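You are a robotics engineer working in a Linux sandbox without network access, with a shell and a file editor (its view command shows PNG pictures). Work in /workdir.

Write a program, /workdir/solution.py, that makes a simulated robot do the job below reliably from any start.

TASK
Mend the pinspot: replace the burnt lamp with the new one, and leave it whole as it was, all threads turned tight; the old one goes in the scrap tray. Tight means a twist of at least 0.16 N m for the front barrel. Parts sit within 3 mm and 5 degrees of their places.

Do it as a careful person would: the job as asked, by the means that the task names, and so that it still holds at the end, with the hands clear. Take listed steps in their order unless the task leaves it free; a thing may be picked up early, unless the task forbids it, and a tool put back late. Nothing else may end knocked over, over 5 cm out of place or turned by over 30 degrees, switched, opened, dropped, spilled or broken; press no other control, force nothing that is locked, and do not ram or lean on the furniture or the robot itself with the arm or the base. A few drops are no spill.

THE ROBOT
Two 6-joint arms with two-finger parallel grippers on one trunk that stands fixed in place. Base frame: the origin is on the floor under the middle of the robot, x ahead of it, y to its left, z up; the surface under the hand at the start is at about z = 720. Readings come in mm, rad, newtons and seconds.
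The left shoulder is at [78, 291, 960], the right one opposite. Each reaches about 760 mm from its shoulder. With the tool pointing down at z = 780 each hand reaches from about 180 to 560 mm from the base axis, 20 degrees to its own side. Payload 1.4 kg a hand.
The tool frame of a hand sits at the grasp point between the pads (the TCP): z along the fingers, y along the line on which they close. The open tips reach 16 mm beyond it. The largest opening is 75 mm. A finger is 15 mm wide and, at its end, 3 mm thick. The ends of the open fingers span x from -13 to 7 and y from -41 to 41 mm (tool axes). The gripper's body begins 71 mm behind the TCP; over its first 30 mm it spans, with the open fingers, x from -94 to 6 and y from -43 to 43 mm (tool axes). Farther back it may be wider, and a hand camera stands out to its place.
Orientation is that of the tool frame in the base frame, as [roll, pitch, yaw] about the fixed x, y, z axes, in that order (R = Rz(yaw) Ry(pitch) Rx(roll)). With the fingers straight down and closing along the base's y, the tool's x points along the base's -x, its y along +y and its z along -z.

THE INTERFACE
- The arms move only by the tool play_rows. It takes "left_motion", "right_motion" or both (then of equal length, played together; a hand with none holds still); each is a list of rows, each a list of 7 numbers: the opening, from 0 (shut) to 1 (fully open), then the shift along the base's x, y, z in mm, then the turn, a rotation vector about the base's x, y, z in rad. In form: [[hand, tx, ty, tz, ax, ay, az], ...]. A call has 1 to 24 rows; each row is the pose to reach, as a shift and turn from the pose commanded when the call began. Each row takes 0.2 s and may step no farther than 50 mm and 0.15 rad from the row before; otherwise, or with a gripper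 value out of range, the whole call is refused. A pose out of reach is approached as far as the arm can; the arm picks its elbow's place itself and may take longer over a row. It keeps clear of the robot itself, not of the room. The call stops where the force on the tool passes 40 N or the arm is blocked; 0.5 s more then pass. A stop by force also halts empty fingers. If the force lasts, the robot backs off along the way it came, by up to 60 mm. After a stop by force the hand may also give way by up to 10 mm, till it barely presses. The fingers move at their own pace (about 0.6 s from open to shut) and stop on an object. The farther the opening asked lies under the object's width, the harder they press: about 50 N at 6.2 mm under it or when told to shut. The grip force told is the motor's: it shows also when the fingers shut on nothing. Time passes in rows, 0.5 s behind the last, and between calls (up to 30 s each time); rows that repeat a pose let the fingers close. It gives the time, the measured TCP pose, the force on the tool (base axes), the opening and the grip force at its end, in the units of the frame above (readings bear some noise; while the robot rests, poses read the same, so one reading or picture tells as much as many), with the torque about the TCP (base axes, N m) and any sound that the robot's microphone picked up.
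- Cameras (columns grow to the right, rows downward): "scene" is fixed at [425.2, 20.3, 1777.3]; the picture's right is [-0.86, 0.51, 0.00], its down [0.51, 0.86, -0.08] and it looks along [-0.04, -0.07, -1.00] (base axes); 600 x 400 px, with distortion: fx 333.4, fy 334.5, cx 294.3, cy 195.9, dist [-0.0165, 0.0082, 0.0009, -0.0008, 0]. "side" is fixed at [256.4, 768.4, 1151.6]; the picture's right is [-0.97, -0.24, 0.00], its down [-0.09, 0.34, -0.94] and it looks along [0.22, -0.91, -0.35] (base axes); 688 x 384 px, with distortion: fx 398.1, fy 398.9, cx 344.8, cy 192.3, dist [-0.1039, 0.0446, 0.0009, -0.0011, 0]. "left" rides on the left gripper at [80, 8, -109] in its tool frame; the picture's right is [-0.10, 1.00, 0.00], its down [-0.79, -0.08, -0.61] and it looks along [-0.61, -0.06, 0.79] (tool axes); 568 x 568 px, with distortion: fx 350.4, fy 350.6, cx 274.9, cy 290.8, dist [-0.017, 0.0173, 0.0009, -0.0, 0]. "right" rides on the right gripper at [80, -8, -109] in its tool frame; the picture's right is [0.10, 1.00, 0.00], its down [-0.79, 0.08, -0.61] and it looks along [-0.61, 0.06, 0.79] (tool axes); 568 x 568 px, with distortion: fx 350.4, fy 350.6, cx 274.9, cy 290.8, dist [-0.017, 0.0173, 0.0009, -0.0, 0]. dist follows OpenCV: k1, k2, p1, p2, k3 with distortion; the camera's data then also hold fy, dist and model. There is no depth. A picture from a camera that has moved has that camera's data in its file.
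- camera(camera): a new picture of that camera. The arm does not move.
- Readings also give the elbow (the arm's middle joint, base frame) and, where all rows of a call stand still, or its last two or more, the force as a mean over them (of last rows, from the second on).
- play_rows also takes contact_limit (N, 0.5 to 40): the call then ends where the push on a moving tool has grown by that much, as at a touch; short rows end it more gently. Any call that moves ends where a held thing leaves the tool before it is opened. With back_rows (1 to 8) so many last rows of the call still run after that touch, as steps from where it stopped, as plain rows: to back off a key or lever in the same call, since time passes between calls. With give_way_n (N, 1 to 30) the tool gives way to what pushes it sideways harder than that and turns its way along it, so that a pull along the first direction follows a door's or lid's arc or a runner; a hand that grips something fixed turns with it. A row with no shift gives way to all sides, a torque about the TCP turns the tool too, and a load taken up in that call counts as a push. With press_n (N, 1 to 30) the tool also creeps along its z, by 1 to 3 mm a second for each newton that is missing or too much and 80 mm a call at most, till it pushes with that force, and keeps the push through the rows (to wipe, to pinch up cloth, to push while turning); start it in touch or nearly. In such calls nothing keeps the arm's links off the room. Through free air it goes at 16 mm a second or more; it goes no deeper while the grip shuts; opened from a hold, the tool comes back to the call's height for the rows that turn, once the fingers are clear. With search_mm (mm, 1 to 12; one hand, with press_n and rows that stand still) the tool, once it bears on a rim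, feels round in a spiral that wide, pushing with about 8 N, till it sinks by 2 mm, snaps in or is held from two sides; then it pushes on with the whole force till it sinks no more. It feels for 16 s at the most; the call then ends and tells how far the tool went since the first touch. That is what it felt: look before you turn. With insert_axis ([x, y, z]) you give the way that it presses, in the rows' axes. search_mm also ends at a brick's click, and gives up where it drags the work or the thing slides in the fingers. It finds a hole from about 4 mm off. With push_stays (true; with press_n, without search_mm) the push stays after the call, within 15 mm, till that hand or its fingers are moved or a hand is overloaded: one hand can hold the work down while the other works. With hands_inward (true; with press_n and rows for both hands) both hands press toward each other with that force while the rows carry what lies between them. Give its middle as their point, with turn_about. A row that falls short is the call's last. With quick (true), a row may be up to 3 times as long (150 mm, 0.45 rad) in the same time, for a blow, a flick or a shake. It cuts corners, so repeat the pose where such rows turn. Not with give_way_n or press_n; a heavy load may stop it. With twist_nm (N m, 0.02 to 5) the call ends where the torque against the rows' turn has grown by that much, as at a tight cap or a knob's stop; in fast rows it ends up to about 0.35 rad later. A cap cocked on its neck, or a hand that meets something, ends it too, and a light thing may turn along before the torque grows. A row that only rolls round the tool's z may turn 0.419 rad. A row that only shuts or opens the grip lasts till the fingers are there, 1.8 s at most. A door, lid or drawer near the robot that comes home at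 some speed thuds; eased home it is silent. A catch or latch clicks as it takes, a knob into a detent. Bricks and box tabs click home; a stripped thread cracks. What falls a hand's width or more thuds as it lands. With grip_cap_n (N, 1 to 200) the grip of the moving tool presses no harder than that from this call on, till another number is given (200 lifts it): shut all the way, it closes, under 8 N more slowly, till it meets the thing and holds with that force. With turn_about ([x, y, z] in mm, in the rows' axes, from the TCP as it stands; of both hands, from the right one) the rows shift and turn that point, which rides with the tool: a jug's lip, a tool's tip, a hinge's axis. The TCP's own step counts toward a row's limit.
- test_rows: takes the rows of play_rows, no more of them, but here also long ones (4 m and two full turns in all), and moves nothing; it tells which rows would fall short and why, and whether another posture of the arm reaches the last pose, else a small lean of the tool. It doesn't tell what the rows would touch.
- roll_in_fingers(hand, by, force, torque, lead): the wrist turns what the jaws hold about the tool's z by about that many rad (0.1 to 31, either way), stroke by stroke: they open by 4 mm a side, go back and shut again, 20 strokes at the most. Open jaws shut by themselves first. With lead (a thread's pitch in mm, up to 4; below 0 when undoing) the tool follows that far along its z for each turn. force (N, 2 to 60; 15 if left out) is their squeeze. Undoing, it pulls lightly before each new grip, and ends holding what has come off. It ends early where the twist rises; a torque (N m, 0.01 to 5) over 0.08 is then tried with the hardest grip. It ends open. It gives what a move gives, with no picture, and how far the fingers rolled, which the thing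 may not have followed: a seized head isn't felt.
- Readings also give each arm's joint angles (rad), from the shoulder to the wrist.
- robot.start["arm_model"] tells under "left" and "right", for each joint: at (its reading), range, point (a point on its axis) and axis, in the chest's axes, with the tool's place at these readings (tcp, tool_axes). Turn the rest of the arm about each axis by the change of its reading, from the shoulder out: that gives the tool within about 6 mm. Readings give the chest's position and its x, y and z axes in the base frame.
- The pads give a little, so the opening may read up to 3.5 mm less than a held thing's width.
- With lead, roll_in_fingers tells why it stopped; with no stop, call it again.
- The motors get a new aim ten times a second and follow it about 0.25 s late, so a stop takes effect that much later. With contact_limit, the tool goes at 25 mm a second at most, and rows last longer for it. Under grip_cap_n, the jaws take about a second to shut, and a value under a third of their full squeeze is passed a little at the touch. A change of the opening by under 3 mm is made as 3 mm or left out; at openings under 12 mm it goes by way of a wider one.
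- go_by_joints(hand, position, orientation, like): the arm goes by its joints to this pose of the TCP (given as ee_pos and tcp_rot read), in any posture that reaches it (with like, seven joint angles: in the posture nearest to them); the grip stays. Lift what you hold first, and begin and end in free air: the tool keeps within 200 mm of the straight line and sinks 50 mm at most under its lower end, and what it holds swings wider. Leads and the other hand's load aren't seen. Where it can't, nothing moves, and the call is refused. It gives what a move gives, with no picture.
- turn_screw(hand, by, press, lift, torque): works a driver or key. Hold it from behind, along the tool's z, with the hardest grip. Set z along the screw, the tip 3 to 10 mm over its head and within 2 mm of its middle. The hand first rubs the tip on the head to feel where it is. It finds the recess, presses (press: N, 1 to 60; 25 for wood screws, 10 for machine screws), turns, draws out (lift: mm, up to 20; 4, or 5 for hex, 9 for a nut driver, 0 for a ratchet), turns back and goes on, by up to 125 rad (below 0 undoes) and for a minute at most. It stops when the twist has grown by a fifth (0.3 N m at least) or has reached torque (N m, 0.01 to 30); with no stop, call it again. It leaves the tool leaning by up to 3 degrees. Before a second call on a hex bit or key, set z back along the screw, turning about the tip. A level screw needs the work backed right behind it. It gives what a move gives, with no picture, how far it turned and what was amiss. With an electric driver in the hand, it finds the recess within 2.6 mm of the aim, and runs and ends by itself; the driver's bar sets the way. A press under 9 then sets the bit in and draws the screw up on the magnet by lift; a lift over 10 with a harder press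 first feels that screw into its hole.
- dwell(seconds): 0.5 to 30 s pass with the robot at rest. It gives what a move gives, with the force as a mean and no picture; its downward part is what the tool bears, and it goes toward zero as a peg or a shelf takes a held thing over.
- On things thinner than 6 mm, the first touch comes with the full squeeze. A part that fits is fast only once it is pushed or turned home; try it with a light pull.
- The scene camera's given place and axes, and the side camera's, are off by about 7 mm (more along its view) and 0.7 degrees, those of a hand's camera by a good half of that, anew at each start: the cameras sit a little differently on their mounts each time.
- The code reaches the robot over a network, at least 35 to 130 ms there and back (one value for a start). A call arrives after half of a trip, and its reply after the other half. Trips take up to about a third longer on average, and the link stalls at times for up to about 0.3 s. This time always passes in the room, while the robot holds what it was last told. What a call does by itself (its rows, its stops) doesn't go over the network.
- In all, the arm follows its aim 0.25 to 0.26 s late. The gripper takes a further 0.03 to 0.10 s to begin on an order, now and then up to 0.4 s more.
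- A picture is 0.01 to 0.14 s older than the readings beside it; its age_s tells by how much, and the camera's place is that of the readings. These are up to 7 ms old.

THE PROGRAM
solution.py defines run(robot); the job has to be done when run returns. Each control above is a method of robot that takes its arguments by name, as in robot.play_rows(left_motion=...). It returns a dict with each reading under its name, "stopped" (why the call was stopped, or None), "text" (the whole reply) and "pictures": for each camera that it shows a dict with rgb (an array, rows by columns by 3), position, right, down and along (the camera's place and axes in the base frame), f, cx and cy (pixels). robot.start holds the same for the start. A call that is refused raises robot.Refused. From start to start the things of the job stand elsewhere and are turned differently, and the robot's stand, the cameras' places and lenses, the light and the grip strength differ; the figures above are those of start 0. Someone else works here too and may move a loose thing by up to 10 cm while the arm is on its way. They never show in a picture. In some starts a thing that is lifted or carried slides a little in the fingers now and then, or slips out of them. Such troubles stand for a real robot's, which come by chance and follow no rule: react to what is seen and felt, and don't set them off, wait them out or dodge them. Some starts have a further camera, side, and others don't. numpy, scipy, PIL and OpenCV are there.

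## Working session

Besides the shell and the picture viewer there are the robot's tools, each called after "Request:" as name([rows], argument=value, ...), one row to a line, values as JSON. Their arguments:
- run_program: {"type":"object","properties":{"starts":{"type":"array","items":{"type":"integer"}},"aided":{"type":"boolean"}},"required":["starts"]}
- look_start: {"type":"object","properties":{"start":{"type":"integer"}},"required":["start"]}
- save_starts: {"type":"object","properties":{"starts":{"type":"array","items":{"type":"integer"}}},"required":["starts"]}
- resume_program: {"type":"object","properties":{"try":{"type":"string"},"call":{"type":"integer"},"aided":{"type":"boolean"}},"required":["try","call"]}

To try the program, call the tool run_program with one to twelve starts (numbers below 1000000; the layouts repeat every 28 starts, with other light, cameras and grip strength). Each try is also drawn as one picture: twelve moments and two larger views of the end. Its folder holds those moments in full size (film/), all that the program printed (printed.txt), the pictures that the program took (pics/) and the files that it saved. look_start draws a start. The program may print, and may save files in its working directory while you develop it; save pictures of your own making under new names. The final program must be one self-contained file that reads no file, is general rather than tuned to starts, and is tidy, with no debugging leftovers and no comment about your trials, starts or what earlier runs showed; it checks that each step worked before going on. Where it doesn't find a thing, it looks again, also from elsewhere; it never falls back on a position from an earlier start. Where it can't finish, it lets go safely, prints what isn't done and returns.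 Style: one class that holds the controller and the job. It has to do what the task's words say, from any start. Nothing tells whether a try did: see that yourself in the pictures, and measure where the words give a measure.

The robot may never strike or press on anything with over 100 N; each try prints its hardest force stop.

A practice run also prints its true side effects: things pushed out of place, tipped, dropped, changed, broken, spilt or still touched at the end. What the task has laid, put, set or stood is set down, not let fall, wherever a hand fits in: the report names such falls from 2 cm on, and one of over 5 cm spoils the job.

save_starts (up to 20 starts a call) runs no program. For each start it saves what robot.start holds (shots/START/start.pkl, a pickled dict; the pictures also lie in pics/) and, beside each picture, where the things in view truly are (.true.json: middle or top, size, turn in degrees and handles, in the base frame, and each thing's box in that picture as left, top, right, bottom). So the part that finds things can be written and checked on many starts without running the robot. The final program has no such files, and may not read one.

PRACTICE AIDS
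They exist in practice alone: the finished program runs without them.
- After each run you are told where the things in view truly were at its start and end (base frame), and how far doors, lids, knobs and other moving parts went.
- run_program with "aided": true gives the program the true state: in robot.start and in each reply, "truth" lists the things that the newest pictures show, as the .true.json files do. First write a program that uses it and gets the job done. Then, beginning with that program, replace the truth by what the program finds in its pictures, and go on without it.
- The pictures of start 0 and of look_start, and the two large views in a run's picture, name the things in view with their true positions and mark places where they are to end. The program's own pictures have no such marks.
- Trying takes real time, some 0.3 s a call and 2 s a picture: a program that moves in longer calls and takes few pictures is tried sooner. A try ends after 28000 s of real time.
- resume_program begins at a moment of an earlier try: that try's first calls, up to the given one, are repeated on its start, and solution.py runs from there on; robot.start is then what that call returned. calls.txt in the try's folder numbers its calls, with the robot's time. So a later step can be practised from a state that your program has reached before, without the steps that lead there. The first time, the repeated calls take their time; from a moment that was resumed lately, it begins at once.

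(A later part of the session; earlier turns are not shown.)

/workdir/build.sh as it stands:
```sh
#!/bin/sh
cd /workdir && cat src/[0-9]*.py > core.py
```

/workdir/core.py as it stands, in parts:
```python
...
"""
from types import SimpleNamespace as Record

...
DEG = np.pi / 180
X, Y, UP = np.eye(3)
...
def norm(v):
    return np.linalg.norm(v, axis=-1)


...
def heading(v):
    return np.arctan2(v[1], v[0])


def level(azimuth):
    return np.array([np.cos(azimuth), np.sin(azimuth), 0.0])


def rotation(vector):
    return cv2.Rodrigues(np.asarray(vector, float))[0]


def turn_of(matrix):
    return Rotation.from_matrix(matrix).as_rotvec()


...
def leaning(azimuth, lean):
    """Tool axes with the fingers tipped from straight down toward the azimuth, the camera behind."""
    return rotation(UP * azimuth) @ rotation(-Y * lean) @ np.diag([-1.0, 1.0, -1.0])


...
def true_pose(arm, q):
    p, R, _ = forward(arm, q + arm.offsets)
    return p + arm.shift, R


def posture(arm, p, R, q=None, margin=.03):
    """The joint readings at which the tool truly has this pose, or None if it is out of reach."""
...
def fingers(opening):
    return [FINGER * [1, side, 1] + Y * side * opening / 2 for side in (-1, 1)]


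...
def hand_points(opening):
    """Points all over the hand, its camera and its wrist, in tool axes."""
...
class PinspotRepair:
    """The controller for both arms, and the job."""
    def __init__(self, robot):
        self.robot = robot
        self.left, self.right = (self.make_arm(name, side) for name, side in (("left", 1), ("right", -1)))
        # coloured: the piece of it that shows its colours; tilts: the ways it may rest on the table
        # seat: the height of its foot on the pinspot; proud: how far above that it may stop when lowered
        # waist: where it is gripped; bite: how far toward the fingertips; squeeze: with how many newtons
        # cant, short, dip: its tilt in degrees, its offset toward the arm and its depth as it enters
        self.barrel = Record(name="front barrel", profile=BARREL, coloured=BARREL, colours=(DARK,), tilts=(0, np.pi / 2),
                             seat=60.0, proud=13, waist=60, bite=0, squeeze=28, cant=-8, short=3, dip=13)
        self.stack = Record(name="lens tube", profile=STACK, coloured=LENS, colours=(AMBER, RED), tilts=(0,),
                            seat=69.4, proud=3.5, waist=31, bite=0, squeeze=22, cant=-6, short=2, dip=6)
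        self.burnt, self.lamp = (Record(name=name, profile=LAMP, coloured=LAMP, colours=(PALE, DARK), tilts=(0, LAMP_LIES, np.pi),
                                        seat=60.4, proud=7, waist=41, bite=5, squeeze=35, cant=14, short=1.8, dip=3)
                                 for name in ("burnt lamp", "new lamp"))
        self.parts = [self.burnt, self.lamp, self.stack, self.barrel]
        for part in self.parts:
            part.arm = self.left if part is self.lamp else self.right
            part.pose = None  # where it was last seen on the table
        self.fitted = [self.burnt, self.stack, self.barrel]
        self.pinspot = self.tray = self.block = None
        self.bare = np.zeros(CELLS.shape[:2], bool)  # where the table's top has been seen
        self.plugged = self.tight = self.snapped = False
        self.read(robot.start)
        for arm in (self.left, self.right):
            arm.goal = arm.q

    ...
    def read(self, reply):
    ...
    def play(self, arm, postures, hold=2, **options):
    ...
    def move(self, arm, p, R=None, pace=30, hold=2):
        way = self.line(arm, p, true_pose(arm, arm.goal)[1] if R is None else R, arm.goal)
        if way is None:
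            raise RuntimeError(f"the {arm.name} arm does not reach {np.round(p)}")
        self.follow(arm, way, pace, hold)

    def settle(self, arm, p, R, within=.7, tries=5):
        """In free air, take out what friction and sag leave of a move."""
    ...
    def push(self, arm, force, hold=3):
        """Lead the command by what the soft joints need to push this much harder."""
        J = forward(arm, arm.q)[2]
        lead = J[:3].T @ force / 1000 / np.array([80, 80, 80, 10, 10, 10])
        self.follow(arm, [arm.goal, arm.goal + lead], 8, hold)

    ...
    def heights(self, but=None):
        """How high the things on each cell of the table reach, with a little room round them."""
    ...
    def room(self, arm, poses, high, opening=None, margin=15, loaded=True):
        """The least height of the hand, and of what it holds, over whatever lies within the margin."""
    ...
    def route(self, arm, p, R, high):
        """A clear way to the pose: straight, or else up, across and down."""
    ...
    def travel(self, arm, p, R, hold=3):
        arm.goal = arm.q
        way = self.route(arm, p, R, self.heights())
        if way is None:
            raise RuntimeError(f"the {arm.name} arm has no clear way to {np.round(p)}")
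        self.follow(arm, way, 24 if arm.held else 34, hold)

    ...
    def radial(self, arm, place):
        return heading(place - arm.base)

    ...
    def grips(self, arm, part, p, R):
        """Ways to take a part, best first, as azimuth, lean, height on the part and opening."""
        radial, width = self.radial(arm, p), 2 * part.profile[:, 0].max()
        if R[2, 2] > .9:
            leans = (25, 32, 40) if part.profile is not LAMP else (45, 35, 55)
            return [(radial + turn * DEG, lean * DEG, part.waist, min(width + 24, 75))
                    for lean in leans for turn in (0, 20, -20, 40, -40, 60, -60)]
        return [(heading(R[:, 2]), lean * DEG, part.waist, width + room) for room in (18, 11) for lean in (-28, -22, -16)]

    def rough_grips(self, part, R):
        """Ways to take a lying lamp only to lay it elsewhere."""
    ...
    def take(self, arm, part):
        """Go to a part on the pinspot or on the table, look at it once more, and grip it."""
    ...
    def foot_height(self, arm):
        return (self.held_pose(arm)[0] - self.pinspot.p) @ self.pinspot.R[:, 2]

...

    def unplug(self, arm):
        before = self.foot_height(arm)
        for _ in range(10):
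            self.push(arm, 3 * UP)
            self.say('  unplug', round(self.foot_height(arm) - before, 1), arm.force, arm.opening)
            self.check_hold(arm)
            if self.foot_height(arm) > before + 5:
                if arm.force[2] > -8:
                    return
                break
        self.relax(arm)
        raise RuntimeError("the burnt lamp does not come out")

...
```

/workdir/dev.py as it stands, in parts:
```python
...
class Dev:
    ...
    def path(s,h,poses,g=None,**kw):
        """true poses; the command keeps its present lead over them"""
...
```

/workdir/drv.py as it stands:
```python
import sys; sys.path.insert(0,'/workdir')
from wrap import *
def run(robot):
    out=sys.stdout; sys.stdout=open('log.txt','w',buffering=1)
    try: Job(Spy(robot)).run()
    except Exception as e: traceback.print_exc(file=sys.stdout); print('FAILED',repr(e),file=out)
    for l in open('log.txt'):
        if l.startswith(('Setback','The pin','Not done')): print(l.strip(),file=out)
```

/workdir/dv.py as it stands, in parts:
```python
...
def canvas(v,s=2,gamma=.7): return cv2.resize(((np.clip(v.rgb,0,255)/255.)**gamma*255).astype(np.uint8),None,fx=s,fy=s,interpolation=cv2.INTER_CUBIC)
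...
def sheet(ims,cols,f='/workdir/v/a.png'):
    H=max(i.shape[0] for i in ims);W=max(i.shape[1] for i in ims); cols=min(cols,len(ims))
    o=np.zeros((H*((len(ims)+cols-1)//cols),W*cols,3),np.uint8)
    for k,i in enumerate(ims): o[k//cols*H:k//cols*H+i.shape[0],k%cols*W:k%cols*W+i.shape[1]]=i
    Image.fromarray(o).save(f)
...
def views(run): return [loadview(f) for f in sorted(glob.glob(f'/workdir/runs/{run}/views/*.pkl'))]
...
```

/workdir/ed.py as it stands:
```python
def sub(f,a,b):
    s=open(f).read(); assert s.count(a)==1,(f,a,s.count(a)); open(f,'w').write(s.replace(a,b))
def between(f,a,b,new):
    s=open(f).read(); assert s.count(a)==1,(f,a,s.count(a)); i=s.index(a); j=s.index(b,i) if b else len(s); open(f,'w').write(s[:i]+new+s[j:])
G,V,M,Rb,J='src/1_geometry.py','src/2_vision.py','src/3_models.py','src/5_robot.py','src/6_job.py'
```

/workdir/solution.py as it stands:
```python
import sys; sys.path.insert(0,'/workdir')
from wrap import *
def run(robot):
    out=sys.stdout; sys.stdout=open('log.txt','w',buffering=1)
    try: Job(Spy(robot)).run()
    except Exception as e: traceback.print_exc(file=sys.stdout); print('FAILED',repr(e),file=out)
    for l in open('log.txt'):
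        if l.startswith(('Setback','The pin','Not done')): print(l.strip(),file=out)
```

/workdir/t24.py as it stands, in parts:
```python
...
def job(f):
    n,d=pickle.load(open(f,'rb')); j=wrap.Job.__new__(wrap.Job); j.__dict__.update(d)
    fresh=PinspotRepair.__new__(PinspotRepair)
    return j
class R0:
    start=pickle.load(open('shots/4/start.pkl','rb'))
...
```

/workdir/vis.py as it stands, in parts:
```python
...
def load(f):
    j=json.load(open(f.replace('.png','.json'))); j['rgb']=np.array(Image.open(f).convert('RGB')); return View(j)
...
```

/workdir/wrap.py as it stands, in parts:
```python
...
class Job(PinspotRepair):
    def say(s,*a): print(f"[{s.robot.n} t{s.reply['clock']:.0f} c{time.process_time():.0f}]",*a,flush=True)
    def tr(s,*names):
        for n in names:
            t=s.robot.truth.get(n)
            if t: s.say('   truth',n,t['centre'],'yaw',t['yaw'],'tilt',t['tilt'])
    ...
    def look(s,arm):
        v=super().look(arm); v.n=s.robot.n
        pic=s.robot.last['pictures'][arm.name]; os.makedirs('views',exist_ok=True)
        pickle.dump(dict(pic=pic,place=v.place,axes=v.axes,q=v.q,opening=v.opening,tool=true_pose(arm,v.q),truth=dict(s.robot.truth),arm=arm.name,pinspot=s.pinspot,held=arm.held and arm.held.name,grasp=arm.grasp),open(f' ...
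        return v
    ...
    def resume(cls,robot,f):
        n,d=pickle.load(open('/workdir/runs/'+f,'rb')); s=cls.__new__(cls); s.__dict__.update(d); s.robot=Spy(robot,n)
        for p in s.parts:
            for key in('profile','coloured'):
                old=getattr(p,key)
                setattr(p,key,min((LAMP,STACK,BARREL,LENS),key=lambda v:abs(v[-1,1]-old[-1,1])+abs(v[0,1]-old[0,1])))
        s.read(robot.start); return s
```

Request:
run_program(starts=[7,9,10,13,14,15,19,27], aided=true)

```text
start 7: the program ran to its end; ended at 367 s after 180 calls; force stops 0; side effects: ps barrel is still touched; picture: runs/033_start7/film.png
truly, at the start (base frame, mm): amber filter lens middle [505.0, 30.0, 848.0], turned -90.0 degrees; new lamp middle [495.0, 205.0, 734.0], turned -145.0 degrees; front barrel middle [505.0, 30.0, 826.0], turned -90.0 degrees; scrap tray top [400.0, -177.0, 724.0], turned -86.0 degrees; scrap tray middle [400.0, -177.0, 736.0], turned -86.0 degrees; pinspot body middle [505.0, 30.0, 758.0], turned -90.0 degrees; lamp block middle [517.0, 294.0, 729.0], turned -99.0 degrees
truly, at the end (base frame, mm): lens tube middle [504.0, 29.0, 817.0], turned -90.0 degrees; amber filter lens middle [505.0, 30.0, 848.0], turned -91.0 degrees; new lamp middle [495.0, 205.0, 734.0], turned -145.0 degrees; front barrel middle [506.0, 30.0, 914.0], turned -88.0 degrees; scrap tray top [400.0, -177.0, 724.0], turned -86.0 degrees; pinspot body middle [505.0, 30.0, 758.0], turned -90.0 degrees; pinspot leaflet middle [757.0, 96.0, 853.0], turned -88.0 degrees; scrap tray middle [400.0, -177.0, 736.0], turned -86.0 degrees; lamp block middle [517.0, 294.0, 729.0], turned -99.0 degrees
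Setback: the right arm does not reach [522.  22. 938.].
Setback: the right arm does not reach [522.  22. 938.].
Setback: the right arm does not reach [522.  22. 938.].
Setback: the right arm does not reach [522.  22. 938.].
Setback: the right arm does not reach [522.  22. 938.].
Setback: the right arm does not reach [522.  22. 938.].
Setback: the right arm does not reach [522.  22. 938.].
Setback: the right arm does not reach [522.  22. 938.].

start 9: the program ran to its end; ended at 854 s after 431 calls; force stops 0; side effects: none; picture: runs/033_start9/film.png
truly, at the start (base frame, mm): amber filter lens middle [355.0, 30.0, 848.0], turned -90.0 degrees; new lamp middle [497.0, 179.0, 734.0], turned -151.0 degrees; front barrel middle [355.0, 30.0, 826.0], turned -90.0 degrees; scrap tray top [326.0, -274.0, 724.0], turned -113.0 degrees; pinspot body middle [355.0, 30.0, 758.0], turned -90.0 degrees; scrap tray middle [326.0, -274.0, 736.0], turned -113.0 degrees; pinspot leaflet middle [579.0, -105.0, 853.0], turned -82.0 degrees; lamp block middle [378.0, 349.0, 729.0], turned -110.0 degrees
truly, at the end (base frame, mm): lens tube middle [337.0, 9.0, 817.0], turned -74.0 degrees; amber filter lens middle [337.0, 9.0, 848.0], turned -76.0 degrees; new lamp middle [338.0, 9.0, 804.0], turned 125.0 degrees; front barrel middle [338.0, 9.0, 826.0], turned -72.0 degrees; burnt lamp middle [324.0, -279.0, 738.0], turned -36.0 degrees; scrap tray top [326.0, -274.0, 724.0], turned -113.0 degrees; scrap tray middle [326.0, -274.0, 736.0], turned -113.0 degrees; lamp block middle [378.0, 349.0, 729.0], turned -110.0 degrees
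The pinspot is mended.

start 10: the program ran to its end; ended at 1096 s after 527 calls; force stops 0; side effects: none; picture: runs/033_start10/film.png
truly, at the start (base frame, mm): amber filter lens middle [405.0, 30.0, 848.0], turned -90.0 degrees; new lamp middle [535.0, 275.0, 734.0], turned -20.0 degrees; front barrel middle [405.0, 30.0, 826.0], turned -90.0 degrees; scrap tray top [477.0, -284.0, 724.0], turned -80.0 degrees; pinspot body middle [405.0, 30.0, 758.0], turned -90.0 degrees; lamp block middle [436.0, 294.0, 729.0], turned -117.0 degrees; scrap tray middle [477.0, -284.0, 736.0], turned -80.0 degrees
truly, at the end (base frame, mm): lens tube middle [399.0, 17.0, 817.0], turned -87.0 degrees; amber filter lens middle [398.0, 17.0, 848.0], turned -86.0 degrees; new lamp middle [398.0, 17.0, 804.0], turned 156.0 degrees; front barrel middle [398.0, 17.0, 826.0], turned -62.0 degrees; burnt lamp middle [470.0, -290.0, 738.0], turned 175.0 degrees; scrap tray top [477.0, -284.0, 724.0], turned -80.0 degrees; lamp block middle [436.0, 294.0, 729.0], turned -117.0 degrees; scrap tray middle [477.0, -284.0, 736.0], turned -80.0 degrees
Setback: the right arm was stopped in row 10 (right hand): the arm was blocked; the commanded pose is now the measured one.
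Setback: the right arm was stopped in row 10 (right hand): the arm was blocked; the commanded pose is now the measured one.
Setback: the right arm was stopped in row 10 (right hand): the arm was blocked; the commanded pose is now the measured one.
Setback: the right arm was stopped in row 10 (right hand): the arm was blocked; the commanded pose is now the measured one.
Setback: the right arm was stopped in row 10 (right hand): the arm was blocked; the commanded pose is now the measured one.
Setback: the right arm was stopped in row 10 (right hand): the arm was blocked; the commanded pose is now the measured one.
Setback: the right arm was stopped in row 10 (right hand): the arm was blocked; the commanded pose is now the measured one.
The pinspot is mended.

start 13: the program ran to its end; ended at 636 s after 313 calls; force stops 0; side effects: ps burnt is still touched; picture: runs/033_start13/film.png
truly, at the start (base frame, mm): amber filter lens middle [505.0, -70.0, 848.0], turned -90.0 degrees; new lamp middle [377.0, 82.0, 734.0], turned -5.0 degrees; front barrel middle [505.0, -70.0, 826.0], turned -90.0 degrees; scrap tray top [450.0, -357.0, 724.0], turned -88.0 degrees; pinspot body middle [505.0, -70.0, 758.0], turned -90.0 degrees; scrap tray middle [450.0, -357.0, 736.0], turned -88.0 degrees
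truly, at the end (base frame, mm): lens tube middle [575.0, -230.0, 747.0], turned -111.0 degrees; amber filter lens middle [574.0, -230.0, 778.0], turned -110.0 degrees; new lamp middle [377.0, 82.0, 734.0], turned -5.0 degrees; front barrel middle [376.0, -202.0, 766.0], turned -76.0 degrees; burnt lamp middle [498.0, -76.0, 804.0], turned -88.0 degrees; scrap tray top [450.0, -357.0, 724.0], turned -88.0 degrees; pinspot body middle [498.0, -76.0, 758.0], turned -88.0 degrees; scrap tray middle [450.0, -357.0, 736.0], turned -88.0 degrees; lamp block middle [687.0, 138.0, 729.0], turned -79.0 degrees; pinspot leaflet middle [811.0, -141.0, 853.0], turned -107.0 degrees
Setback: the right arm was stopped in row 11 (right hand): the arm was blocked; the commanded pose is now the measured one.
Setback: the right arm was stopped in row 11 (right hand): the arm was blocked; the commanded pose is now the measured one.
Setback: the right arm was stopped in row 11 (right hand): the arm was blocked; the commanded pose is now the measured one.
Setback: the right arm was stopped in row 11 (right hand): the arm was blocked; the commanded pose is now the measured one.
Setback: the right arm was stopped in row 11 (right hand): the arm was blocked; the commanded pose is now the measured one.
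Setback: the right arm was stopped in row 11 (right hand): the arm was blocked; the commanded pose is now the measured one.
Setback: the right arm was stopped in row 11 (right hand): the arm was blocked; the commanded pose is now the measured one.
Setback: the right arm was stopped in row 11 (right hand): the arm was blocked; the commanded pose is now the measured one.

start 14: the program ran to its end; ended at 626 s after 310 calls; force stops 0; side effects: ps burnt is still touched; picture: runs/033_start14/film.png
truly, at the start (base frame, mm): amber filter lens middle [405.0, 30.0, 848.0], turned -90.0 degrees; new lamp middle [407.0, 350.0, 733.0], turned 129.0 degrees; front barrel middle [405.0, 30.0, 826.0], turned -90.0 degrees; scrap tray top [347.0, -256.0, 724.0], turned -100.0 degrees; lamp block middle [330.0, 243.0, 729.0], turned -114.0 degrees; pinspot body middle [405.0, 30.0, 758.0], turned -90.0 degrees; scrap tray middle [347.0, -256.0, 736.0], turned -100.0 degrees; pinspot leaflet middle [683.0, -55.0, 853.0], turned -95.0 degrees
truly, at the end (base frame, mm): lens tube middle [501.0, -258.0, 747.0], turned -127.0 degrees; amber filter lens middle [500.0, -259.0, 778.0], turned -126.0 degrees; new lamp middle [407.0, 350.0, 733.0], turned 129.0 degrees; front barrel middle [474.0, -127.0, 766.0], turned -87.0 degrees; burnt lamp middle [402.0, 27.0, 804.0], turned -89.0 degrees; scrap tray top [347.0, -256.0, 724.0], turned -100.0 degrees; pinspot body middle [402.0, 27.0, 758.0], turned -88.0 degrees; lamp block middle [330.0, 243.0, 729.0], turned -114.0 degrees; pinspot leaflet middle [683.0, -55.0, 853.0], turned -95.0 degrees; scrap tray middle [347.0, -256.0, 736.0], turned -100.0 degrees
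Setback: the right arm was stopped in row 11 (right hand): the arm was blocked; the commanded pose is now the measured one.
Setback: the right arm was stopped in row 11 (right hand): the arm was blocked; the commanded pose is now the measured one.
Setback: the right arm was stopped in row 11 (right hand): the arm was blocked; the commanded pose is now the measured one.
Setback: the right arm was stopped in row 11 (right hand): the arm was blocked; the commanded pose is now the measured one.
Setback: the right arm was stopped in row 11 (right hand): the arm was blocked; the commanded pose is now the measured one.
Setback: the right arm was stopped in row 11 (right hand): the arm was blocked; the commanded pose is now the measured one.
Setback: the right arm was stopped in row 11 (right hand): the arm was blocked; the commanded pose is now the measured one.
Setback: the right arm was stopped in row 11 (right hand): the arm was blocked; the commanded pose is now the measured one.

start 15: the program ran to its end; ended at 611 s after 300 calls; force stops 0; side effects: ps burnt is still touched; picture: runs/033_start15/film.png
truly, at the start (base frame, mm): amber filter lens middle [505.0, 30.0, 848.0], turned -90.0 degrees; new lamp middle [525.0, 167.0, 734.0], turned 132.0 degrees; front barrel middle [505.0, 30.0, 826.0], turned -90.0 degrees; scrap tray top [471.0, -205.0, 724.0], turned -105.0 degrees; pinspot body middle [505.0, 30.0, 758.0], turned -90.0 degrees; scrap tray middle [471.0, -205.0, 736.0], turned -105.0 degrees
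truly, at the end (base frame, mm): lens tube middle [468.0, -371.0, 747.0], turned -144.0 degrees; amber filter lens middle [468.0, -371.0, 778.0], turned -146.0 degrees; new lamp middle [525.0, 167.0, 734.0], turned 132.0 degrees; front barrel middle [375.0, -66.0, 766.0], turned -128.0 degrees; burnt lamp middle [504.0, 29.0, 804.0], turned -89.0 degrees; scrap tray top [471.0, -205.0, 724.0], turned -105.0 degrees; pinspot body middle [504.0, 29.0, 758.0], turned -89.0 degrees; scrap tray middle [471.0, -205.0, 736.0], turned -105.0 degrees; pinspot leaflet middle [784.0, -25.0, 853.0], turned -83.0 degrees; lamp block middle [653.0, 306.0, 729.0], turned -121.0 degrees
Setback: the right arm was stopped in row 11 (right hand): the arm was blocked; the commanded pose is now the measured one.
Setback: the right arm was stopped in row 11 (right hand): the arm was blocked; the commanded pose is now the measured one.
Setback: the right arm was stopped in row 11 (right hand): the arm was blocked; the commanded pose is now the measured one.
Setback: the right arm was stopped in row 11 (right hand): the arm was blocked; the commanded pose is now the measured one.
Setback: the right arm was stopped in row 11 (right hand): the arm was blocked; the commanded pose is now the measured one.
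Setback: the right arm was stopped in row 11 (right hand): the arm was blocked; the commanded pose is now the measured one.
Setback: the right arm was stopped in row 11 (right hand): the arm was blocked; the commanded pose is now the measured one.
Setback: the right arm was stopped in row 11 (right hand): the arm was blocked; the commanded pose is now the measured one.

start 19: the program ran to its end; ended at 664 s after 346 calls; force stops 3, the hardest at 40 N; side effects: ps body was pushed out of place; ps lamp is still touched; picture: runs/033_start19/film.png
truly, at the start (base frame, mm): amber filter lens middle [505.0, -120.0, 848.0], turned -90.0 degrees; new lamp middle [439.0, 115.0, 734.0], turned -162.0 degrees; front barrel middle [505.0, -120.0, 826.0], turned -90.0 degrees; scrap tray top [448.0, -441.0, 724.0], turned -113.0 degrees; pinspot body middle [505.0, -120.0, 758.0], turned -90.0 degrees; scrap tray middle [448.0, -441.0, 736.0], turned -113.0 degrees
truly, at the end (base frame, mm): lens tube middle [389.0, -263.0, 747.0], turned -105.0 degrees; amber filter lens middle [389.0, -263.0, 778.0], turned -104.0 degrees; new lamp middle [412.0, -62.0, 804.0], turned 100.0 degrees; front barrel middle [493.0, -284.0, 766.0], turned -83.0 degrees; burnt lamp middle [455.0, -447.0, 737.0], turned 154.0 degrees; scrap tray top [448.0, -441.0, 724.0], turned -113.0 degrees; pinspot body middle [412.0, -62.0, 758.0], turned -79.0 degrees; scrap tray middle [448.0, -441.0, 736.0], turned -113.0 degrees; lamp block middle [676.0, 95.0, 729.0], turned -119.0 degrees; pinspot leaflet middle [740.0, -201.0, 853.0], turned -79.0 degrees
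Setback: the right arm was stopped in row 10 (right hand): the arm was blocked; the commanded pose is now the measured one.
Setback: the left arm does not reach [ 490. -140.  848.].
Setback: the left arm was stopped in row 12 (left hand): the arm was blocked; the commanded pose is now the measured one.
Setback: the new lamp does not come clear.
Setback: the new lamp does not come clear.
Setback: the left arm was stopped in row 5 (left hand): the force on the tool passed its limit at 40 N (the readings are from after the stop); the commanded pose is now the measured one.
Setback: the left arm was stopped in row 6 (left hand): the force on the tool passed its limit at 40 N (the readings are from after the stop); the commanded pose is now the measured one.
Setback: the left arm was stopped in row 9 (left hand): the force on the tool passed its limit at 40 N (the readings are from after the stop); the commanded pose is now the measured one.

start 27: the program ran to its end; ended at 370 s after 186 calls; force stops 0; side effects: ps barrel is still touched; picture: runs/033_start27/film.png
truly, at the start (base frame, mm): amber filter lens middle [505.0, 30.0, 848.0], turned -90.0 degrees; new lamp middle [397.0, 363.0, 733.0], turned -167.0 degrees; front barrel middle [505.0, 30.0, 826.0], turned -90.0 degrees; scrap tray top [644.0, -264.0, 724.0], turned -94.0 degrees; lamp block middle [439.0, 334.0, 729.0], turned -76.0 degrees; pinspot body middle [505.0, 30.0, 758.0], turned -90.0 degrees
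truly, at the end (base frame, mm): lens tube middle [504.0, 30.0, 817.0], turned -92.0 degrees; amber filter lens middle [505.0, 30.0, 848.0], turned -93.0 degrees; new lamp middle [397.0, 363.0, 733.0], turned -167.0 degrees; front barrel middle [504.0, 29.0, 910.0], turned -127.0 degrees; scrap tray top [644.0, -264.0, 724.0], turned -94.0 degrees; pinspot body middle [505.0, 30.0, 758.0], turned -90.0 degrees; lamp block middle [439.0, 334.0, 729.0], turned -76.0 degrees; pinspot leaflet middle [803.0, 137.0, 853.0], turned -73.0 degrees; scrap tray middle [644.0, -264.0, 736.0], turned -94.0 degrees
Setback: the right arm does not reach [485.  17. 942.].
Setback: the right arm does not reach [485.  17. 942.].
Setback: the right arm does not reach [485.  17. 942.].
Setback: the right arm does not reach [485.  17. 942.].
Setback: the right arm does not reach [485.  17. 942.].
Setback: the right arm does not reach [485.  17. 942.].
Setback: the right arm does not reach [485.  17. 942.].
Setback: the right arm does not reach [485.  17. 942.].
```

```bash
cd /workdir; sed -i "s/        if l.startswith.*/        if l.startswith(('The pin','Not done')): print(l.strip(),file=out)/" drv.py; cp drv.py solution.py; grep -v "restroke\|pull" runs/033_start9/log.txt | sed 's/ t[0-9]* c[0-9]*\]/]/; s/np.float64//g; s/array//g' | cut -c1-130 | sed -n '5,200p' | grep -v "state\|line up"; grep restroke runs/033_start9/log.txt | sed 's/.*restroke//; s/np.float64//g; s/array//g' | tr -d ' ' | tr '\n' ' '
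```

```text
[169]   lifted 28.1 0.69 [22.2 -0.  51.1] [-23.2   0.3 -52.4]
[186]   lifted 16.7 0.83 [12.8  0.1 29.8] [-25.6   0.1 -51.3]
[206]   unplug 0.4 [ 0.  -0.5 -3.6] 33.4
[207]   unplug 1.0 [ 0.3  0.1 -5.8] 33.4
[208]   unplug 1.5 [ 0.2  0.2 -9.2] 33.4
[209]   unplug 1.9 [ -0.8  -0.5 -11.3] 33.4
     210 heard pop
[210]   unplug 87.3 [-0.3 -1.1  0.8] 33.4
[213]   lifted 77.4 0.67 [39.2 -0.3 20.6] [-51.2   0.6 -25.6]
[229]   scrapped (([ 309.8, -309. ,  729.9]), (1.34)) True
[247]     lower 1.6 lag 0.9 drift [-0.1 -0.9] [-0.5  1.3  0.1]
[248]     lower -3.5 lag 1.8 drift [1.7 0.3] [-1.  -0.2  0.7]
[249]     lower -12.4 lag -1.1 drift [2.3 0.1] [ 1.1 -1.2 -0.3]
[250]     lower -17.2 lag 4.1 drift [4.4 0.1] [-1.7  1.3  5. ]
[251]     lower -17.6 lag 9.7 drift [4.5 0. ] [-3.8  4.4  9. ]
[252]   plug 57.4 [-4.2  4.5 12. ] 33.1 False
[253]   plug 56.5 [-4.4  3.7 14.8] 33.1 False
     254 heard snap
[254]   plug 54.2 [-5.6  6.6 19.9] 33.1 True
[260]   seated 0.81 62 0.6 0.0
[280]     lower 3.6 lag 1.6 drift [0.4 0.4] [-1.8 -1.2 -0.7]
[281]     lower 0.1 lag 4.1 drift [ 1.3 -0.6] [-0.7  0.6 -0.2]
[282]     lower -5.8 lag 4.2 drift [ 2.1 -1.4] [1.2 0.2 1. ]
[283]     lower -10.1 lag 5.9 drift [ 2.2 -0.4] [0.3 0.6 0.1]
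[284]     lower -20.6 lag 1.5 drift [ 1.8 -0.4] [-2.1 -0.7 -0.7]
[285]     lower -30.4 lag 1.7 drift [ 1.3 -0.6] [-2.1 -1.8 -0.6]
[286]     lower -34.9 lag 3.2 drift [ 0.8 -0.4] [ 0.4 -0.6 -0.7]
[287]     lower -37.6 lag 6.5 drift [ 1.  -0.3] [-0.8 -0.4  2.3]
[288]     lower -38.1 lag 12.0 drift [ 1.4 -0.2] [ 1.  -0.6  5.5]
[292]   seated 0.7 103 0.8 0.84
[302]   stack 0.75 -0.7
[304]   stack 0.7 0.0
[307]     lower 4.0 lag 3.0 drift [0.7 1. ] [ 0.5  0.2 -0.9]
[308]     lower 0.4 lag 5.4 drift [2.1 1. ] [ 0.1 -0.4 -0.7]
[309]     lower -3.7 lag 7.3 drift [2.1 0.5] [-0.5  0.6 -0.9]
[310]     lower -8.6 lag 8.5 drift [ 2.4 -0.2] [ 0.1  0.2 -0.4]
[311]     lower -12.4 lag 10.6 drift [2.9 0.6] [ 0.8  0.6 -0.1]
[312]     lower -18.2 lag 10.8 drift [3.8 0.8] [ 0.6  0.5 -0.9]
[313]     lower -30.4 lag 4.7 drift [1.9 0.4] [-0.4 -0.7 -1.4]
[314]     lower -39.7 lag 5.4 drift [1.8 1.4] [-0.9 -1.7 -1.2]
[315]     lower -47.5 lag 7.6 drift [2.  0.3] [-0.9 -0.6 -1. ]
[316]     lower -57.8 lag 7.3 drift [0.4 0.7] [-0.4  0.4  0.6]
[317]     lower -63.7 lag 7.5 drift [1.8 1.5] [-0.4 -0.5  0.3]
[318]     lower -68.4 lag 8.7 drift [1.6 0.6] [ 0.  -0.6  0.8]
[319]     lower -68.8 lag 14.4 drift [2.1 0.3] [-1.1  0.3  4.9]
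[323]   seated 0.5 63 7.8 0.95
[338]   stroke [ 0.7 -1.9  0.4] [-29.   7.   4.] 55.5 None
[347]   stroke [-1.  -2.8  1.8] [-4.  5. 10.] 55.5 None
[356]   stroke [ 0.8 -1.   2.8] [-50.  17.   1.] 54.0 None
[365]   stroke [-1.4 -1.3  1.9] [-33.  12.   4.] 55.1 None
[374]   stroke [-0.4 -2.5  2.6] [ 0. -1.  8.] 55.5 None
[382]   stroke [ 0.1 -2.   1.6] [-20.  18.   2.] 54.0 None
[391]   stroke [ 0.4 -1.4  2.6] [-44.  19.   6.] 54.0 None
[399]   stroke [-0.5 -2.1  1.8] [ 5. -6. 11.] 55.5 None
[407]   stroke [0.1 2.  0.5] [-21.   4. -18.] 55.5 stopped in row 11 (right hand): the torque grew by the amount asked; the comman
[409]   tighten -0.0 [25. 16. 20.] 55.1
[410]   tighten 0.8 [28. 30. 29.] 55.1
[411]   tighten 1.7 [18.  8. 32.] 55.1
[412]   tighten 2.6 [14. 17. 33.] 55.1
[413]   tighten 4.0 [10. 11. 30.] 55.1
[414]   tighten 5.2 [21. 15. 31.] 55.1
[415]   tighten 6.5 [14. 21. 33.] 55.1
[421]   stroke [-0.8 -1.2 -0.4] [  0.  -8. -14.] 55.5 stopped in row 3 (right hand): the torque grew by the amount asked; the comm
[423]   tighten 0.3 [-26.  34.  22.] 55.5
[424]   tighten 1.2 [-26.  35.  26.] 55.5
[425]   tighten 1.6 [-4. -2. 38.] 55.5
[426]   tighten 2.2 [-14.  17.  54.] 55.5
The pinspot is mended.
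(([-1.6,-1.6,1.]),0.78,111) (([-2.5,-3.1,0.6]),0.65,89) (([0.2,-0.2,-0.8]),0.72,115) (([-2.,-2.9,0.1]),0.72,103) (([-3.4,-3.7,-0.]),0.66,89) (([-2.,-2.1,0.]),0.6,90) (([-3.1,-4.2,-0.4]),0.66,90) (([-2.1,-3.6,0.2]),0.65,91) (([-1.,-2.3,-0.2]),0.65,98) (([-1.9,0.2,0.6]),0.73,98) (([0.6,-0.6,-0.1]),0.64,90) (([-0.,0.1,-0.]),0.64,95) (([-0.,0.1,-0.2]),0.66,97) (([-0.3,0.1,0.3]),0.67,99) (([0.4,-0.4,0.2]),0.75,110) (([-0.,-0.1,0.]),0.71,103) (([-0.2,0.5,-0.2]),0.74,109) (([0.1,0.1,-0.4]),0.69,101) (([-0.3,-0.3,0.3]),0.67,98) 
```

```bash
cd /workdir; for s in 10 13 19; do echo == $s; grep -B2 -m2 -A1 "Setback" runs/033_start$s/log.txt | cut -c1-120; done; grep -h "TRUTH\|heard" runs/033_start*/log.txt | grep -v "pop\|snap" | cut -c1-120
```

```text
== 10
[200 t422 c18]   unplug 2.2 [  0.4  -1.9 -11. ] 33.3
[201 t425 c18]   unplug 2.9 [  0.1   0.4 -13.5] 33.3
Setback: the right arm was stopped in row 10 (right hand): the arm was blocked; the commanded pose is now the measured o
[213 t450 c19]   unplug 0.4 [-1.1 -0.6 -3.1] 33.3
--
[216 t457 c19]   unplug 2.5 [ -2.4  -1.9 -10.5] 33.3
[217 t460 c19]   unplug 3.0 [ -2.1  -1.3 -12.9] 33.3
Setback: the right arm was stopped in row 10 (right hand): the arm was blocked; the commanded pose is now the measured o
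[232 t489 c19]   unplug 0.5 [ 0.7  0.3 -2.9] 33.3
== 13
[205 t411 c19]   unplug 2.5 [ 4.6  2.  -4.7] 33.0
[206 t413 c19]   unplug 3.0 [-1.4  0.6 -5.3] 33.0
Setback: the right arm was stopped in row 11 (right hand): the arm was blocked; the commanded pose is now the measured o
[220 t441 c20]   unplug 0.9 [-1.2  0.   0.7] 33.1
[221 t444 c20]   unplug 2.0 [-1.7 -0.8 -3.1] 33.1
[222 t446 c20]   unplug 3.0 [-1.7 -1.3 -6.1] 33.1
Setback: the right arm was stopped in row 11 (right hand): the arm was blocked; the commanded pose is now the measured o
[234 t470 c20]   unplug 0.9 [-1.9 -0.3 -1.4] 33.1
== 19
[203 t406 c19]   unplug 1.8 [ 0.1  0.  -8.8] 33.5
[204 t408 c19]   unplug 2.4 [ -0.7  -0.1 -11.7] 33.5
Setback: the right arm was stopped in row 10 (right hand): the arm was blocked; the commanded pose is now the measured o
[218 t435 c19]   unplug 0.5 [ 0.2 -0.4 -2. ] 33.5
--
[250 t505 c22]   line up [  4.    1.2 112. ] grasp 0.84 [27.7  0.1 35.3] [-39.5   0.  -41.5] pin 0.8 94 [ 484.9 -135.4  
[252 t508 c22]   line up [-0.8  0.4 94.9] grasp 0.65 [27.6  0.2 34.6] [-38.5  -0.3 -42.4] pin 0.86 119 [ 484.7 -135.3  7
Setback: the left arm does not reach [ 490. -140.  848.].
[256 t514 c23]   line up [  0.5  -1.4 113. ] grasp 0.72 [27.5  0.1 36. ] [-38.4   0.4 -42.5] pin 0.83 101 [ 486.1 -134.6
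      319 TRUTH pinspot body [495.0, -127.0, 758.0] -> [487.0, -119.0, 758.0] tilt 0
      332 TRUTH pinspot body [476.0, -113.0, 758.0] -> [418.0, -52.0, 823.0] tilt 11
      334 TRUTH pinspot body [418.0, -52.0, 823.0] -> [396.0, -116.0, 847.0] tilt 7
      336 TRUTH pinspot body [396.0, -116.0, 847.0] -> [393.0, -88.0, 762.0] tilt 3
      337 TRUTH pinspot body [393.0, -88.0, 762.0] -> [414.0, -58.0, 801.0] tilt 6
      339 TRUTH pinspot body [414.0, -58.0, 801.0] -> [403.0, -122.0, 837.0] tilt 9
      341 TRUTH pinspot body [403.0, -122.0, 837.0] -> [397.0, -95.0, 760.0] tilt 1
      342 TRUTH pinspot body [397.0, -95.0, 760.0] -> [404.0, -52.0, 798.0] tilt 4
      344 TRUTH pinspot body [404.0, -52.0, 798.0] -> [400.0, -116.0, 835.0] tilt 7
      346 TRUTH pinspot body [400.0, -116.0, 835.0] -> [412.0, -62.0, 758.0] tilt 0
```

```bash
cd /workdir; python - <<'E'
from ed import *
sub(J,"    def unplug(self",'''    def hold_down(self, arm):
        """Press on the pinspot's plate with shut fingers. The hand lies on its side, to leave the other one room."""
        high = self.heights()
        for turn, lean in ((-50, 45), (-40, 45), (-50, 38), (-40, 38), (-30, 45), (-30, 38), (-50, 52), (-20, 38)):
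            azimuth = heading(self.pinspot.R[:, 0]) + turn * DEG
            R = leaning(azimuth, lean * DEG) @ rotation(UP * np.pi / 2)
            p = self.pinspot.p - level(azimuth) * 44 + UP * 13 - R @ [-1.5, 0, 16]
            before = p - R[:, 2] * 60 + UP * 25
            if posture(arm, p, R, margin=.1) is not None and self.room(arm, [(p + UP * 4, R)], high, 0, 3) > 0 \\
                    and self.route(arm, before, R, high):
                break
        else:
            raise RuntimeError(f"the {arm.name} hand finds no room to hold the pinspot down")
        arm.jaws = 0
        self.travel(arm, before, R)
        self.move(arm, p + UP * 8, R, 10)
        self.settle(arm, p + UP * 8, R, 1.5, 2)
        self.move(arm, p - UP * 10, R, 5)
        self.say('  hold', turn, lean, arm.p - p, arm.force)
        return before, R

    def unplug(self''')
E
./build.sh; ls runs/033_start14/*.pkl runs/033_start19/*.pkl; cat > t27.py <<'E'
from t24 import *
for s in (9,10,13,14,15,19):
    st=sorted((int(f.split('_')[-1][:-4]),f) for f in glob.glob(f'runs/033_start{s}/state_*.pkl'))
    j=job(st[6][1]); a=j.left; high=j.heights(); out=[]
    for sg in (1,-1):
      for turn,lean in ((-50,45),(-40,38),(-30,45)):
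        az=heading(j.pinspot.R[:,0])+turn*DEG; R=leaning(az,lean*DEG)@rotation(UP*np.pi/2*sg)
        p=j.pinspot.p-level(az)*44+UP*13-R@[-1.5,0,16]
        b=j.right; Rr=leaning(j.radial(b,j.pinspot.p),35*DEG); P=j.pinspot.p+UP*101+hand_points(34)@Rr.T
        Q=p+hand_points(0)@R.T
        out.append((sg,turn,lean,posture(a,p,R,margin=.1) is not None,round(j.room(a,[(p+UP*4,R)],high,0,3)),round(norm(P[:,None]-Q).min())))
    print(s,len(j.fitted),out)
print(a.limits.T, R[:,0])
E
python t27.py
```

```text
runs/033_start14/state_165.pkl
runs/033_start14/state_173.pkl
runs/033_start14/state_185.pkl
runs/033_start14/state_193.pkl
runs/033_start14/state_33.pkl
runs/033_start14/state_37.pkl
runs/033_start14/state_68.pkl
runs/033_start19/state_167.pkl
runs/033_start19/state_175.pkl
runs/033_start19/state_186.pkl
runs/033_start19/state_194.pkl
runs/033_start19/state_226.pkl
runs/033_start19/state_238.pkl
runs/033_start19/state_247.pkl
runs/033_start19/state_33.pkl
runs/033_start19/state_37.pkl
runs/033_start19/state_68.pkl
9 1 [(1, -50, 45, True, 3, 39), (1, -40, 38, True, 3, 18), (1, -30, 45, True, 3, 13), (-1, -50, 45, True, 3, 40), (-1, -40, 38, True, 3, 26), (-1, -30, 45, False, 3, 15)]
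10 1 [(1, -50, 45, True, -32, 40), (1, -40, 38, True, 4, 25), (1, -30, 45, True, 4, 16), (-1, -50, 45, True, 4, 42), (-1, -40, 38, True, 4, 27), (-1, -30, 45, True, 4, 24)]
13 1 [(1, -50, 45, True, 4, 31), (1, -40, 38, True, 4, 10), (1, -30, 45, True, 4, 4), (-1, -50, 45, True, 4, 37), (-1, -40, 38, True, 4, 11), (-1, -30, 45, True, 4, 10)]
14 1 [(1, -50, 45, True, 4, 42), (1, -40, 38, True, 4, 28), (1, -30, 45, True, 4, 24), (-1, -50, 45, True, 4, 45), (-1, -40, 38, True, 4, 29), (-1, -30, 45, True, 4, 36)]
15 1 [(1, -50, 45, True, 4, 40), (1, -40, 38, True, 4, 24), (1, -30, 45, True, 4, 15), (-1, -50, 45, True, 4, 42), (-1, -40, 38, True, 4, 27), (-1, -30, 45, True, 4, 23)]
19 1 [(1, -50, 45, True, -32, 18), (1, -40, 38, True, 4, 5), (1, -30, 45, True, 4, 4), (-1, -50, 45, True, 4, 27), (-1, -40, 38, True, 4, 7), (-1, -30, 45, True, 4, 8)]
[[-2.6 -1.5  0.  -1.5  0.  -2.1]
 [ 3.   2.1  3.1  1.5  3.1  2.1]] [-0.5 -0.9 -0. ]
```

```bash
cd /workdir; python - <<'E'
from ed import *
between(J,"        high = self.heights()\n        for turn, lean in ((-50","        else:\n            raise RuntimeError(f\"the {arm.name} hand finds no room",'''        high, beside = self.heights(), other.p + hand_points(other.opening) @ other.R.T
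        for tip, lean, turn in product(([-32, 34, 13], [-38, 42, 13]), (45, 38, 52, 32), (-60, -50, -70, -40, -80)):
            R = self.pinspot.R @ leaning(turn * DEG, lean * DEG) @ rotation(UP * np.pi / 2)
            p = self.pinspot.p + self.pinspot.R @ tip - R @ [-1.5, 0, 16]
            before = p - R[:, 2] * 60 + UP * 25
            if posture(arm, p, R, margin=.1) is not None and self.room(arm, [(p + UP * 4, R)], high, 0, 3) > 0 \\
                    and norm(beside[:, None] - p - hand_points(0) @ R.T).min() > 22 and self.route(arm, before, R, high):
                break
''')
sub(J,"def hold_down(self, arm)","def hold_down(self, arm, other)")
sub(G,"from types import","from itertools import product\nfrom types import")
between(J,"        if R[2, 2] > .9:\n            leans","        return [(heading(R[:, 2]), lean * DEG, part.waist, width + room)",'''        if R[2, 2] > .9:
            over = self.pinspot.p + UP * (part.lift + part.waist)
            leans = [lean * DEG for lean in part.leans
                     if posture(arm, over, leaning(self.radial(arm, over), lean * DEG), margin=.2) is not None]
            turns = (20, 35, 0, 50, -20) if part is self.burnt else (0, 20, -20, 40, -40, 60, -60)
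            return [(radial + turn * DEG, lean, part.waist, min(width + 24, 75)) for lean in leans for turn in turns]
''')
sub(Rb,"waist=60, bite=0,","lift=170, leans=(25, 32, 39, 46), waist=60, bite=0,")
sub(Rb,"waist=31, bite=0,","lift=140, leans=(25, 32, 39, 46), waist=31, bite=0,")
sub(Rb,"waist=41, bite=5,","lift=105, leans=(33, 40, 48), waist=41, bite=5,")
sub('wrap.py',"        s.read(robot.start); return s","""        class R0: start=pickle.load(open('/workdir/shots/4/start.pkl','rb'))
        F=PinspotRepair(R0)
        for k in('barrel','stack','lamp','burnt'):
            p=getattr(s,k); keep=dict(pose=p.pose,arm=p.arm); vars(p).update(vars(getattr(F,k))); vars(p).update(keep)
        for k,v in vars(F).items(): s.__dict__.setdefault(k,v)
        for a in(s.left,s.right):
            for k,v in vars(F.left).items(): vars(a).setdefault(k,v)
        s.read(robot.start); return s""")
between('wrap.py',"        for p in s.parts:\n            for key","        class R0","")
E
./build.sh; cat > solution.py <<'E'
import sys; sys.path.insert(0,'/workdir')
from wrap import *
def run(robot):
    out=sys.stdout; sys.stdout=open('log.txt','w',buffering=1)
    try:
        j=Job.resume(robot,'033_start14/state_193.pkl'); a,b=j.right,j.left
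        j.take(a,j.burnt)
        before,R=j.hold_down(b,a)
        j.robot.camera(camera='scene'); j.look(a); j.look(b)
        p0=b.p
        j.play(b,[b.goal],5,press_n=16,insert_axis=[0,0,-1],push_stays=True); j.say('press',b.p-p0,b.force,j.reply['text'][:300])
        h=j.foot_height(a)
        for i in range(12):
            p,Rr=true_pose(a,a.goal); j.move(a,p+UP*6,Rr,8,0)
            j.push(a,1.3*UP); j.say('pull',round(j.foot_height(a)-h,1),a.force,'lead',true_pose(a,a.goal)[0]-a.p,'left',b.p-p0,b.force)
            if j.foot_height(a)>h+12: break
        j.look(a); j.tr('pinspot body','burnt lamp'); 
        j.read(j.robot.play_rows(left_motion=[[0,0,0,k*3,0,0,0] for k in range(1,5)])); j.say('left up 12',b.p-p0,b.force)
    except Exception as e: traceback.print_exc(file=sys.stdout); print('FAILED',repr(e),file=out)
E
```

```text
(no output)
```

Request:
resume_program(try="runs/033_start14", call=193, aided=true)

```text
start 14: the program ran to its end; ended at 421 s after 24 calls; force stops 0; side effects: ps body is still touched; ps burnt is still touched; picture: runs/034_start14/film.png
truly, at the start (base frame, mm): amber filter lens middle [405.0, 30.0, 848.0], turned -90.0 degrees; new lamp middle [407.0, 350.0, 733.0], turned 129.0 degrees; front barrel middle [405.0, 30.0, 826.0], turned -90.0 degrees; scrap tray top [347.0, -256.0, 724.0], turned -100.0 degrees; lamp block middle [330.0, 243.0, 729.0], turned -114.0 degrees; pinspot body middle [405.0, 30.0, 758.0], turned -90.0 degrees; scrap tray middle [347.0, -256.0, 736.0], turned -100.0 degrees; pinspot leaflet middle [683.0, -55.0, 853.0], turned -95.0 degrees
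truly, at the end (base frame, mm): lens tube middle [501.0, -258.0, 747.0], turned -127.0 degrees; amber filter lens middle [500.0, -259.0, 778.0], turned -126.0 degrees; new lamp middle [407.0, 350.0, 733.0], turned 129.0 degrees; front barrel middle [474.0, -127.0, 766.0], turned -87.0 degrees; burnt lamp middle [418.0, 40.0, 849.0], turned -89.0 degrees; scrap tray top [347.0, -256.0, 724.0], turned -100.0 degrees; pinspot body middle [406.0, 21.0, 758.0], turned -92.0 degrees; lamp block middle [330.0, 243.0, 729.0], turned -114.0 degrees; pinspot leaflet middle [683.0, -55.0, 853.0], turned -95.0 degrees; scrap tray middle [347.0, -256.0, 736.0], turned -100.0 degrees
```

```bash
cd /workdir; cut -c1-330 runs/034_start14/log.txt
```

```text
[203 t406 c2]   hold -60 45 [ 7.  -6.3  3.1] [-0.4  0.4  3.8]
[207 t408 c2] press [ 9.3 -8.6 -1.9] [-13.5   9.5  21.4] clock: 408.4
left_ee_pos: [375.6, 57.7, 744.3]
left_tcp_rot: [2.187, 0.016, 0.545]
left_force: [-13.5, 9.5, 21.4]
left_mean force: [-6.22, 4.61, 13.88]
left_still pressing with: 16
left_ft_torque: [-0.08, 0.13, 0.16]
left_opening: 0.0
left_grip_force: 37.6
left_joint angles: [0.616, 0.831, 0.0, 2.62
[209 t411 c2] pull 0.5 [ 1.9 -0.3 -4.1] lead [ 2.2  2.6 12.1] left [ 8.4 -9.8 -2.4] [-16.9  12.8  24.8]
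[211 t414 c2] pull 1.4 [ 2.4  1.2 -6.9] lead [ 5.   6.8 23.2] left [ 9.5 -9.8 -2.9] [-13.1   9.   19.3]
[213 t417 c2] pull 2.1 [  2.8   1.5 -11.6] lead [ 5.8 13.3 34.7] left [ 12.1 -12.7  -3.6] [-11.8   9.   18.7]
     215 heard pop
      215 TRUTH burnt lamp [406.0, 22.0, 804.0] -> [417.0, 40.0, 849.0] tilt 2
[215 t420 c2] pull 45.8 [-1.6  0.  -1.4] lead [-2.2  0.2  3.9] left [ 13.9 -14.4  -3.4] [-9.3  7.7 16. ]
[216 t420 c2]    truth pinspot body [406.0, 21.0, 758.0] yaw -92.0 tilt 0
[216 t420 c2]    truth burnt lamp [417.0, 40.0, 849.0] yaw -89.0 tilt 2
[217 t421 c2] left up 12 [ 15.  -13.6  -2.1] [-2.5  1.4  8.5]
```

```bash
cd /workdir; cat > solution.py <<'E'
import sys; sys.path.insert(0,'/workdir')
from wrap import *
def run(robot):
    out=sys.stdout; sys.stdout=open('log.txt','w',buffering=1)
    try:
        j=Job.resume(robot,'033_start14/state_193.pkl'); a,b=j.right,j.left
        j.take(a,j.burnt)
        before,R=j.hold_down(b,a)
        j.look(a); j.look(b); j.tr('pinspot body')
        p0=b.p
        for i in range(14):
            j.push(b,-2*UP); g=true_pose(b,b.goal)
            j.say('press',b.p-p0,b.force,'lead',g[0]-b.p,round(norm(g[0]-b.p)),round(norm(turn_of(g[1]@b.R.T)),2),(b.goal-b.q)*100)
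            if i in(4,): j.look(a); j.tr('pinspot body')
    except Exception as e: traceback.print_exc(file=sys.stdout); print('FAILED',repr(e),file=out)
E
```

```text
(no output)
```

Request:
resume_program(try="runs/033_start14", call=193, aided=true)

```text
start 14: the program ran to its end; ended at 422 s after 20 calls; force stops 0; side effects: ps burnt is still touched; picture: runs/035_start14/film.png
truly, at the start (base frame, mm): amber filter lens middle [405.0, 30.0, 848.0], turned -90.0 degrees; new lamp middle [407.0, 350.0, 733.0], turned 129.0 degrees; front barrel middle [405.0, 30.0, 826.0], turned -90.0 degrees; scrap tray top [347.0, -256.0, 724.0], turned -100.0 degrees; lamp block middle [330.0, 243.0, 729.0], turned -114.0 degrees; pinspot body middle [405.0, 30.0, 758.0], turned -90.0 degrees; scrap tray middle [347.0, -256.0, 736.0], turned -100.0 degrees; pinspot leaflet middle [683.0, -55.0, 853.0], turned -95.0 degrees
truly, at the end (base frame, mm): lens tube middle [501.0, -258.0, 747.0], turned -127.0 degrees; amber filter lens middle [500.0, -259.0, 778.0], turned -126.0 degrees; new lamp middle [407.0, 350.0, 733.0], turned 129.0 degrees; front barrel middle [474.0, -127.0, 766.0], turned -87.0 degrees; burnt lamp middle [403.0, 27.0, 804.0], turned -88.0 degrees; scrap tray top [347.0, -256.0, 724.0], turned -100.0 degrees; pinspot body middle [403.0, 27.0, 758.0], turned -88.0 degrees; lamp block middle [330.0, 243.0, 729.0], turned -114.0 degrees; pinspot leaflet middle [683.0, -55.0, 853.0], turned -95.0 degrees; scrap tray middle [347.0, -256.0, 736.0], turned -100.0 degrees
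FAILED RuntimeError('the left arm was stopped in row 8 (left hand): the arm was blocked (hand on something outside); the commanded pose is now the measured one')
```

```bash
cd /workdir; grep -v "^  " runs/035_start14/log.txt | cut -c1-200; cat > t22b.py <<'E'
from dv import *
vs=views('035_start14')[-3:]
sheet([canvas(v,1)[::-1,::-1] for v in vs],3)
E
python t22b.py
```

```text
[203 t406 c1]   hold -60 45 [ 6.6 -6.4  3.5] [-2.1  0.8  4. ]
[205 t406 c1]    truth pinspot body [402.0, 27.0, 758.0] yaw -88.0 tilt 0
[206 t408 c1] press [ 1.4 -0.8 -0.9] [0.  0.3 3.9] lead [-16.6  13.8 -23.2] 32 0.11 [-0.6  2.   0.6  8.3 -0.5  0.8]
[207 t411 c1] press [ 1.7 -0.1 -1.2] [-1.4  0.8  4.9] lead [-26.   20.  -32.9] 46 0.16 [-0.4  3.1  1.1 11.5 -0.3  1.5]
[208 t413 c1] press [ 1.4  0.2 -2. ] [-0.3 -0.2  7.3] lead [-35.1  26.8 -41.6] 61 0.21 [-0.4  3.8  1.6 15.2 -0.1  2.2]
[209 t415 c1] press [-0.   0.9 -3.6] [1.2 0.  9.4] lead [-43.5  33.5 -49. ] 74 0.26 [-0.4  4.5  2.  18.7  0.2  2.2]
[210 t417 c1] press [-1.4  1.6 -4.7] [ 0.2  0.9 11.6] lead [-52.1  40.3 -56.1] 87 0.3 [-0.5  5.8  2.4 21.1  0.4  2.8]
[211 t417 c1]    truth pinspot body [402.0, 27.0, 758.0] yaw -88.0 tilt 0
[212 t419 c1] press [-2.1  2.8 -5.7] [-0.3  0.2 12. ] lead [-61.6  46.9 -62.7] 100 0.35 [-0.6  6.4  2.6 25.2  0.1  3.1]
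Traceback (most recent call last):
RuntimeError: the left arm was stopped in row 8 (left hand): the arm was blocked (hand on something outside); the commanded pose is now the measured one
```

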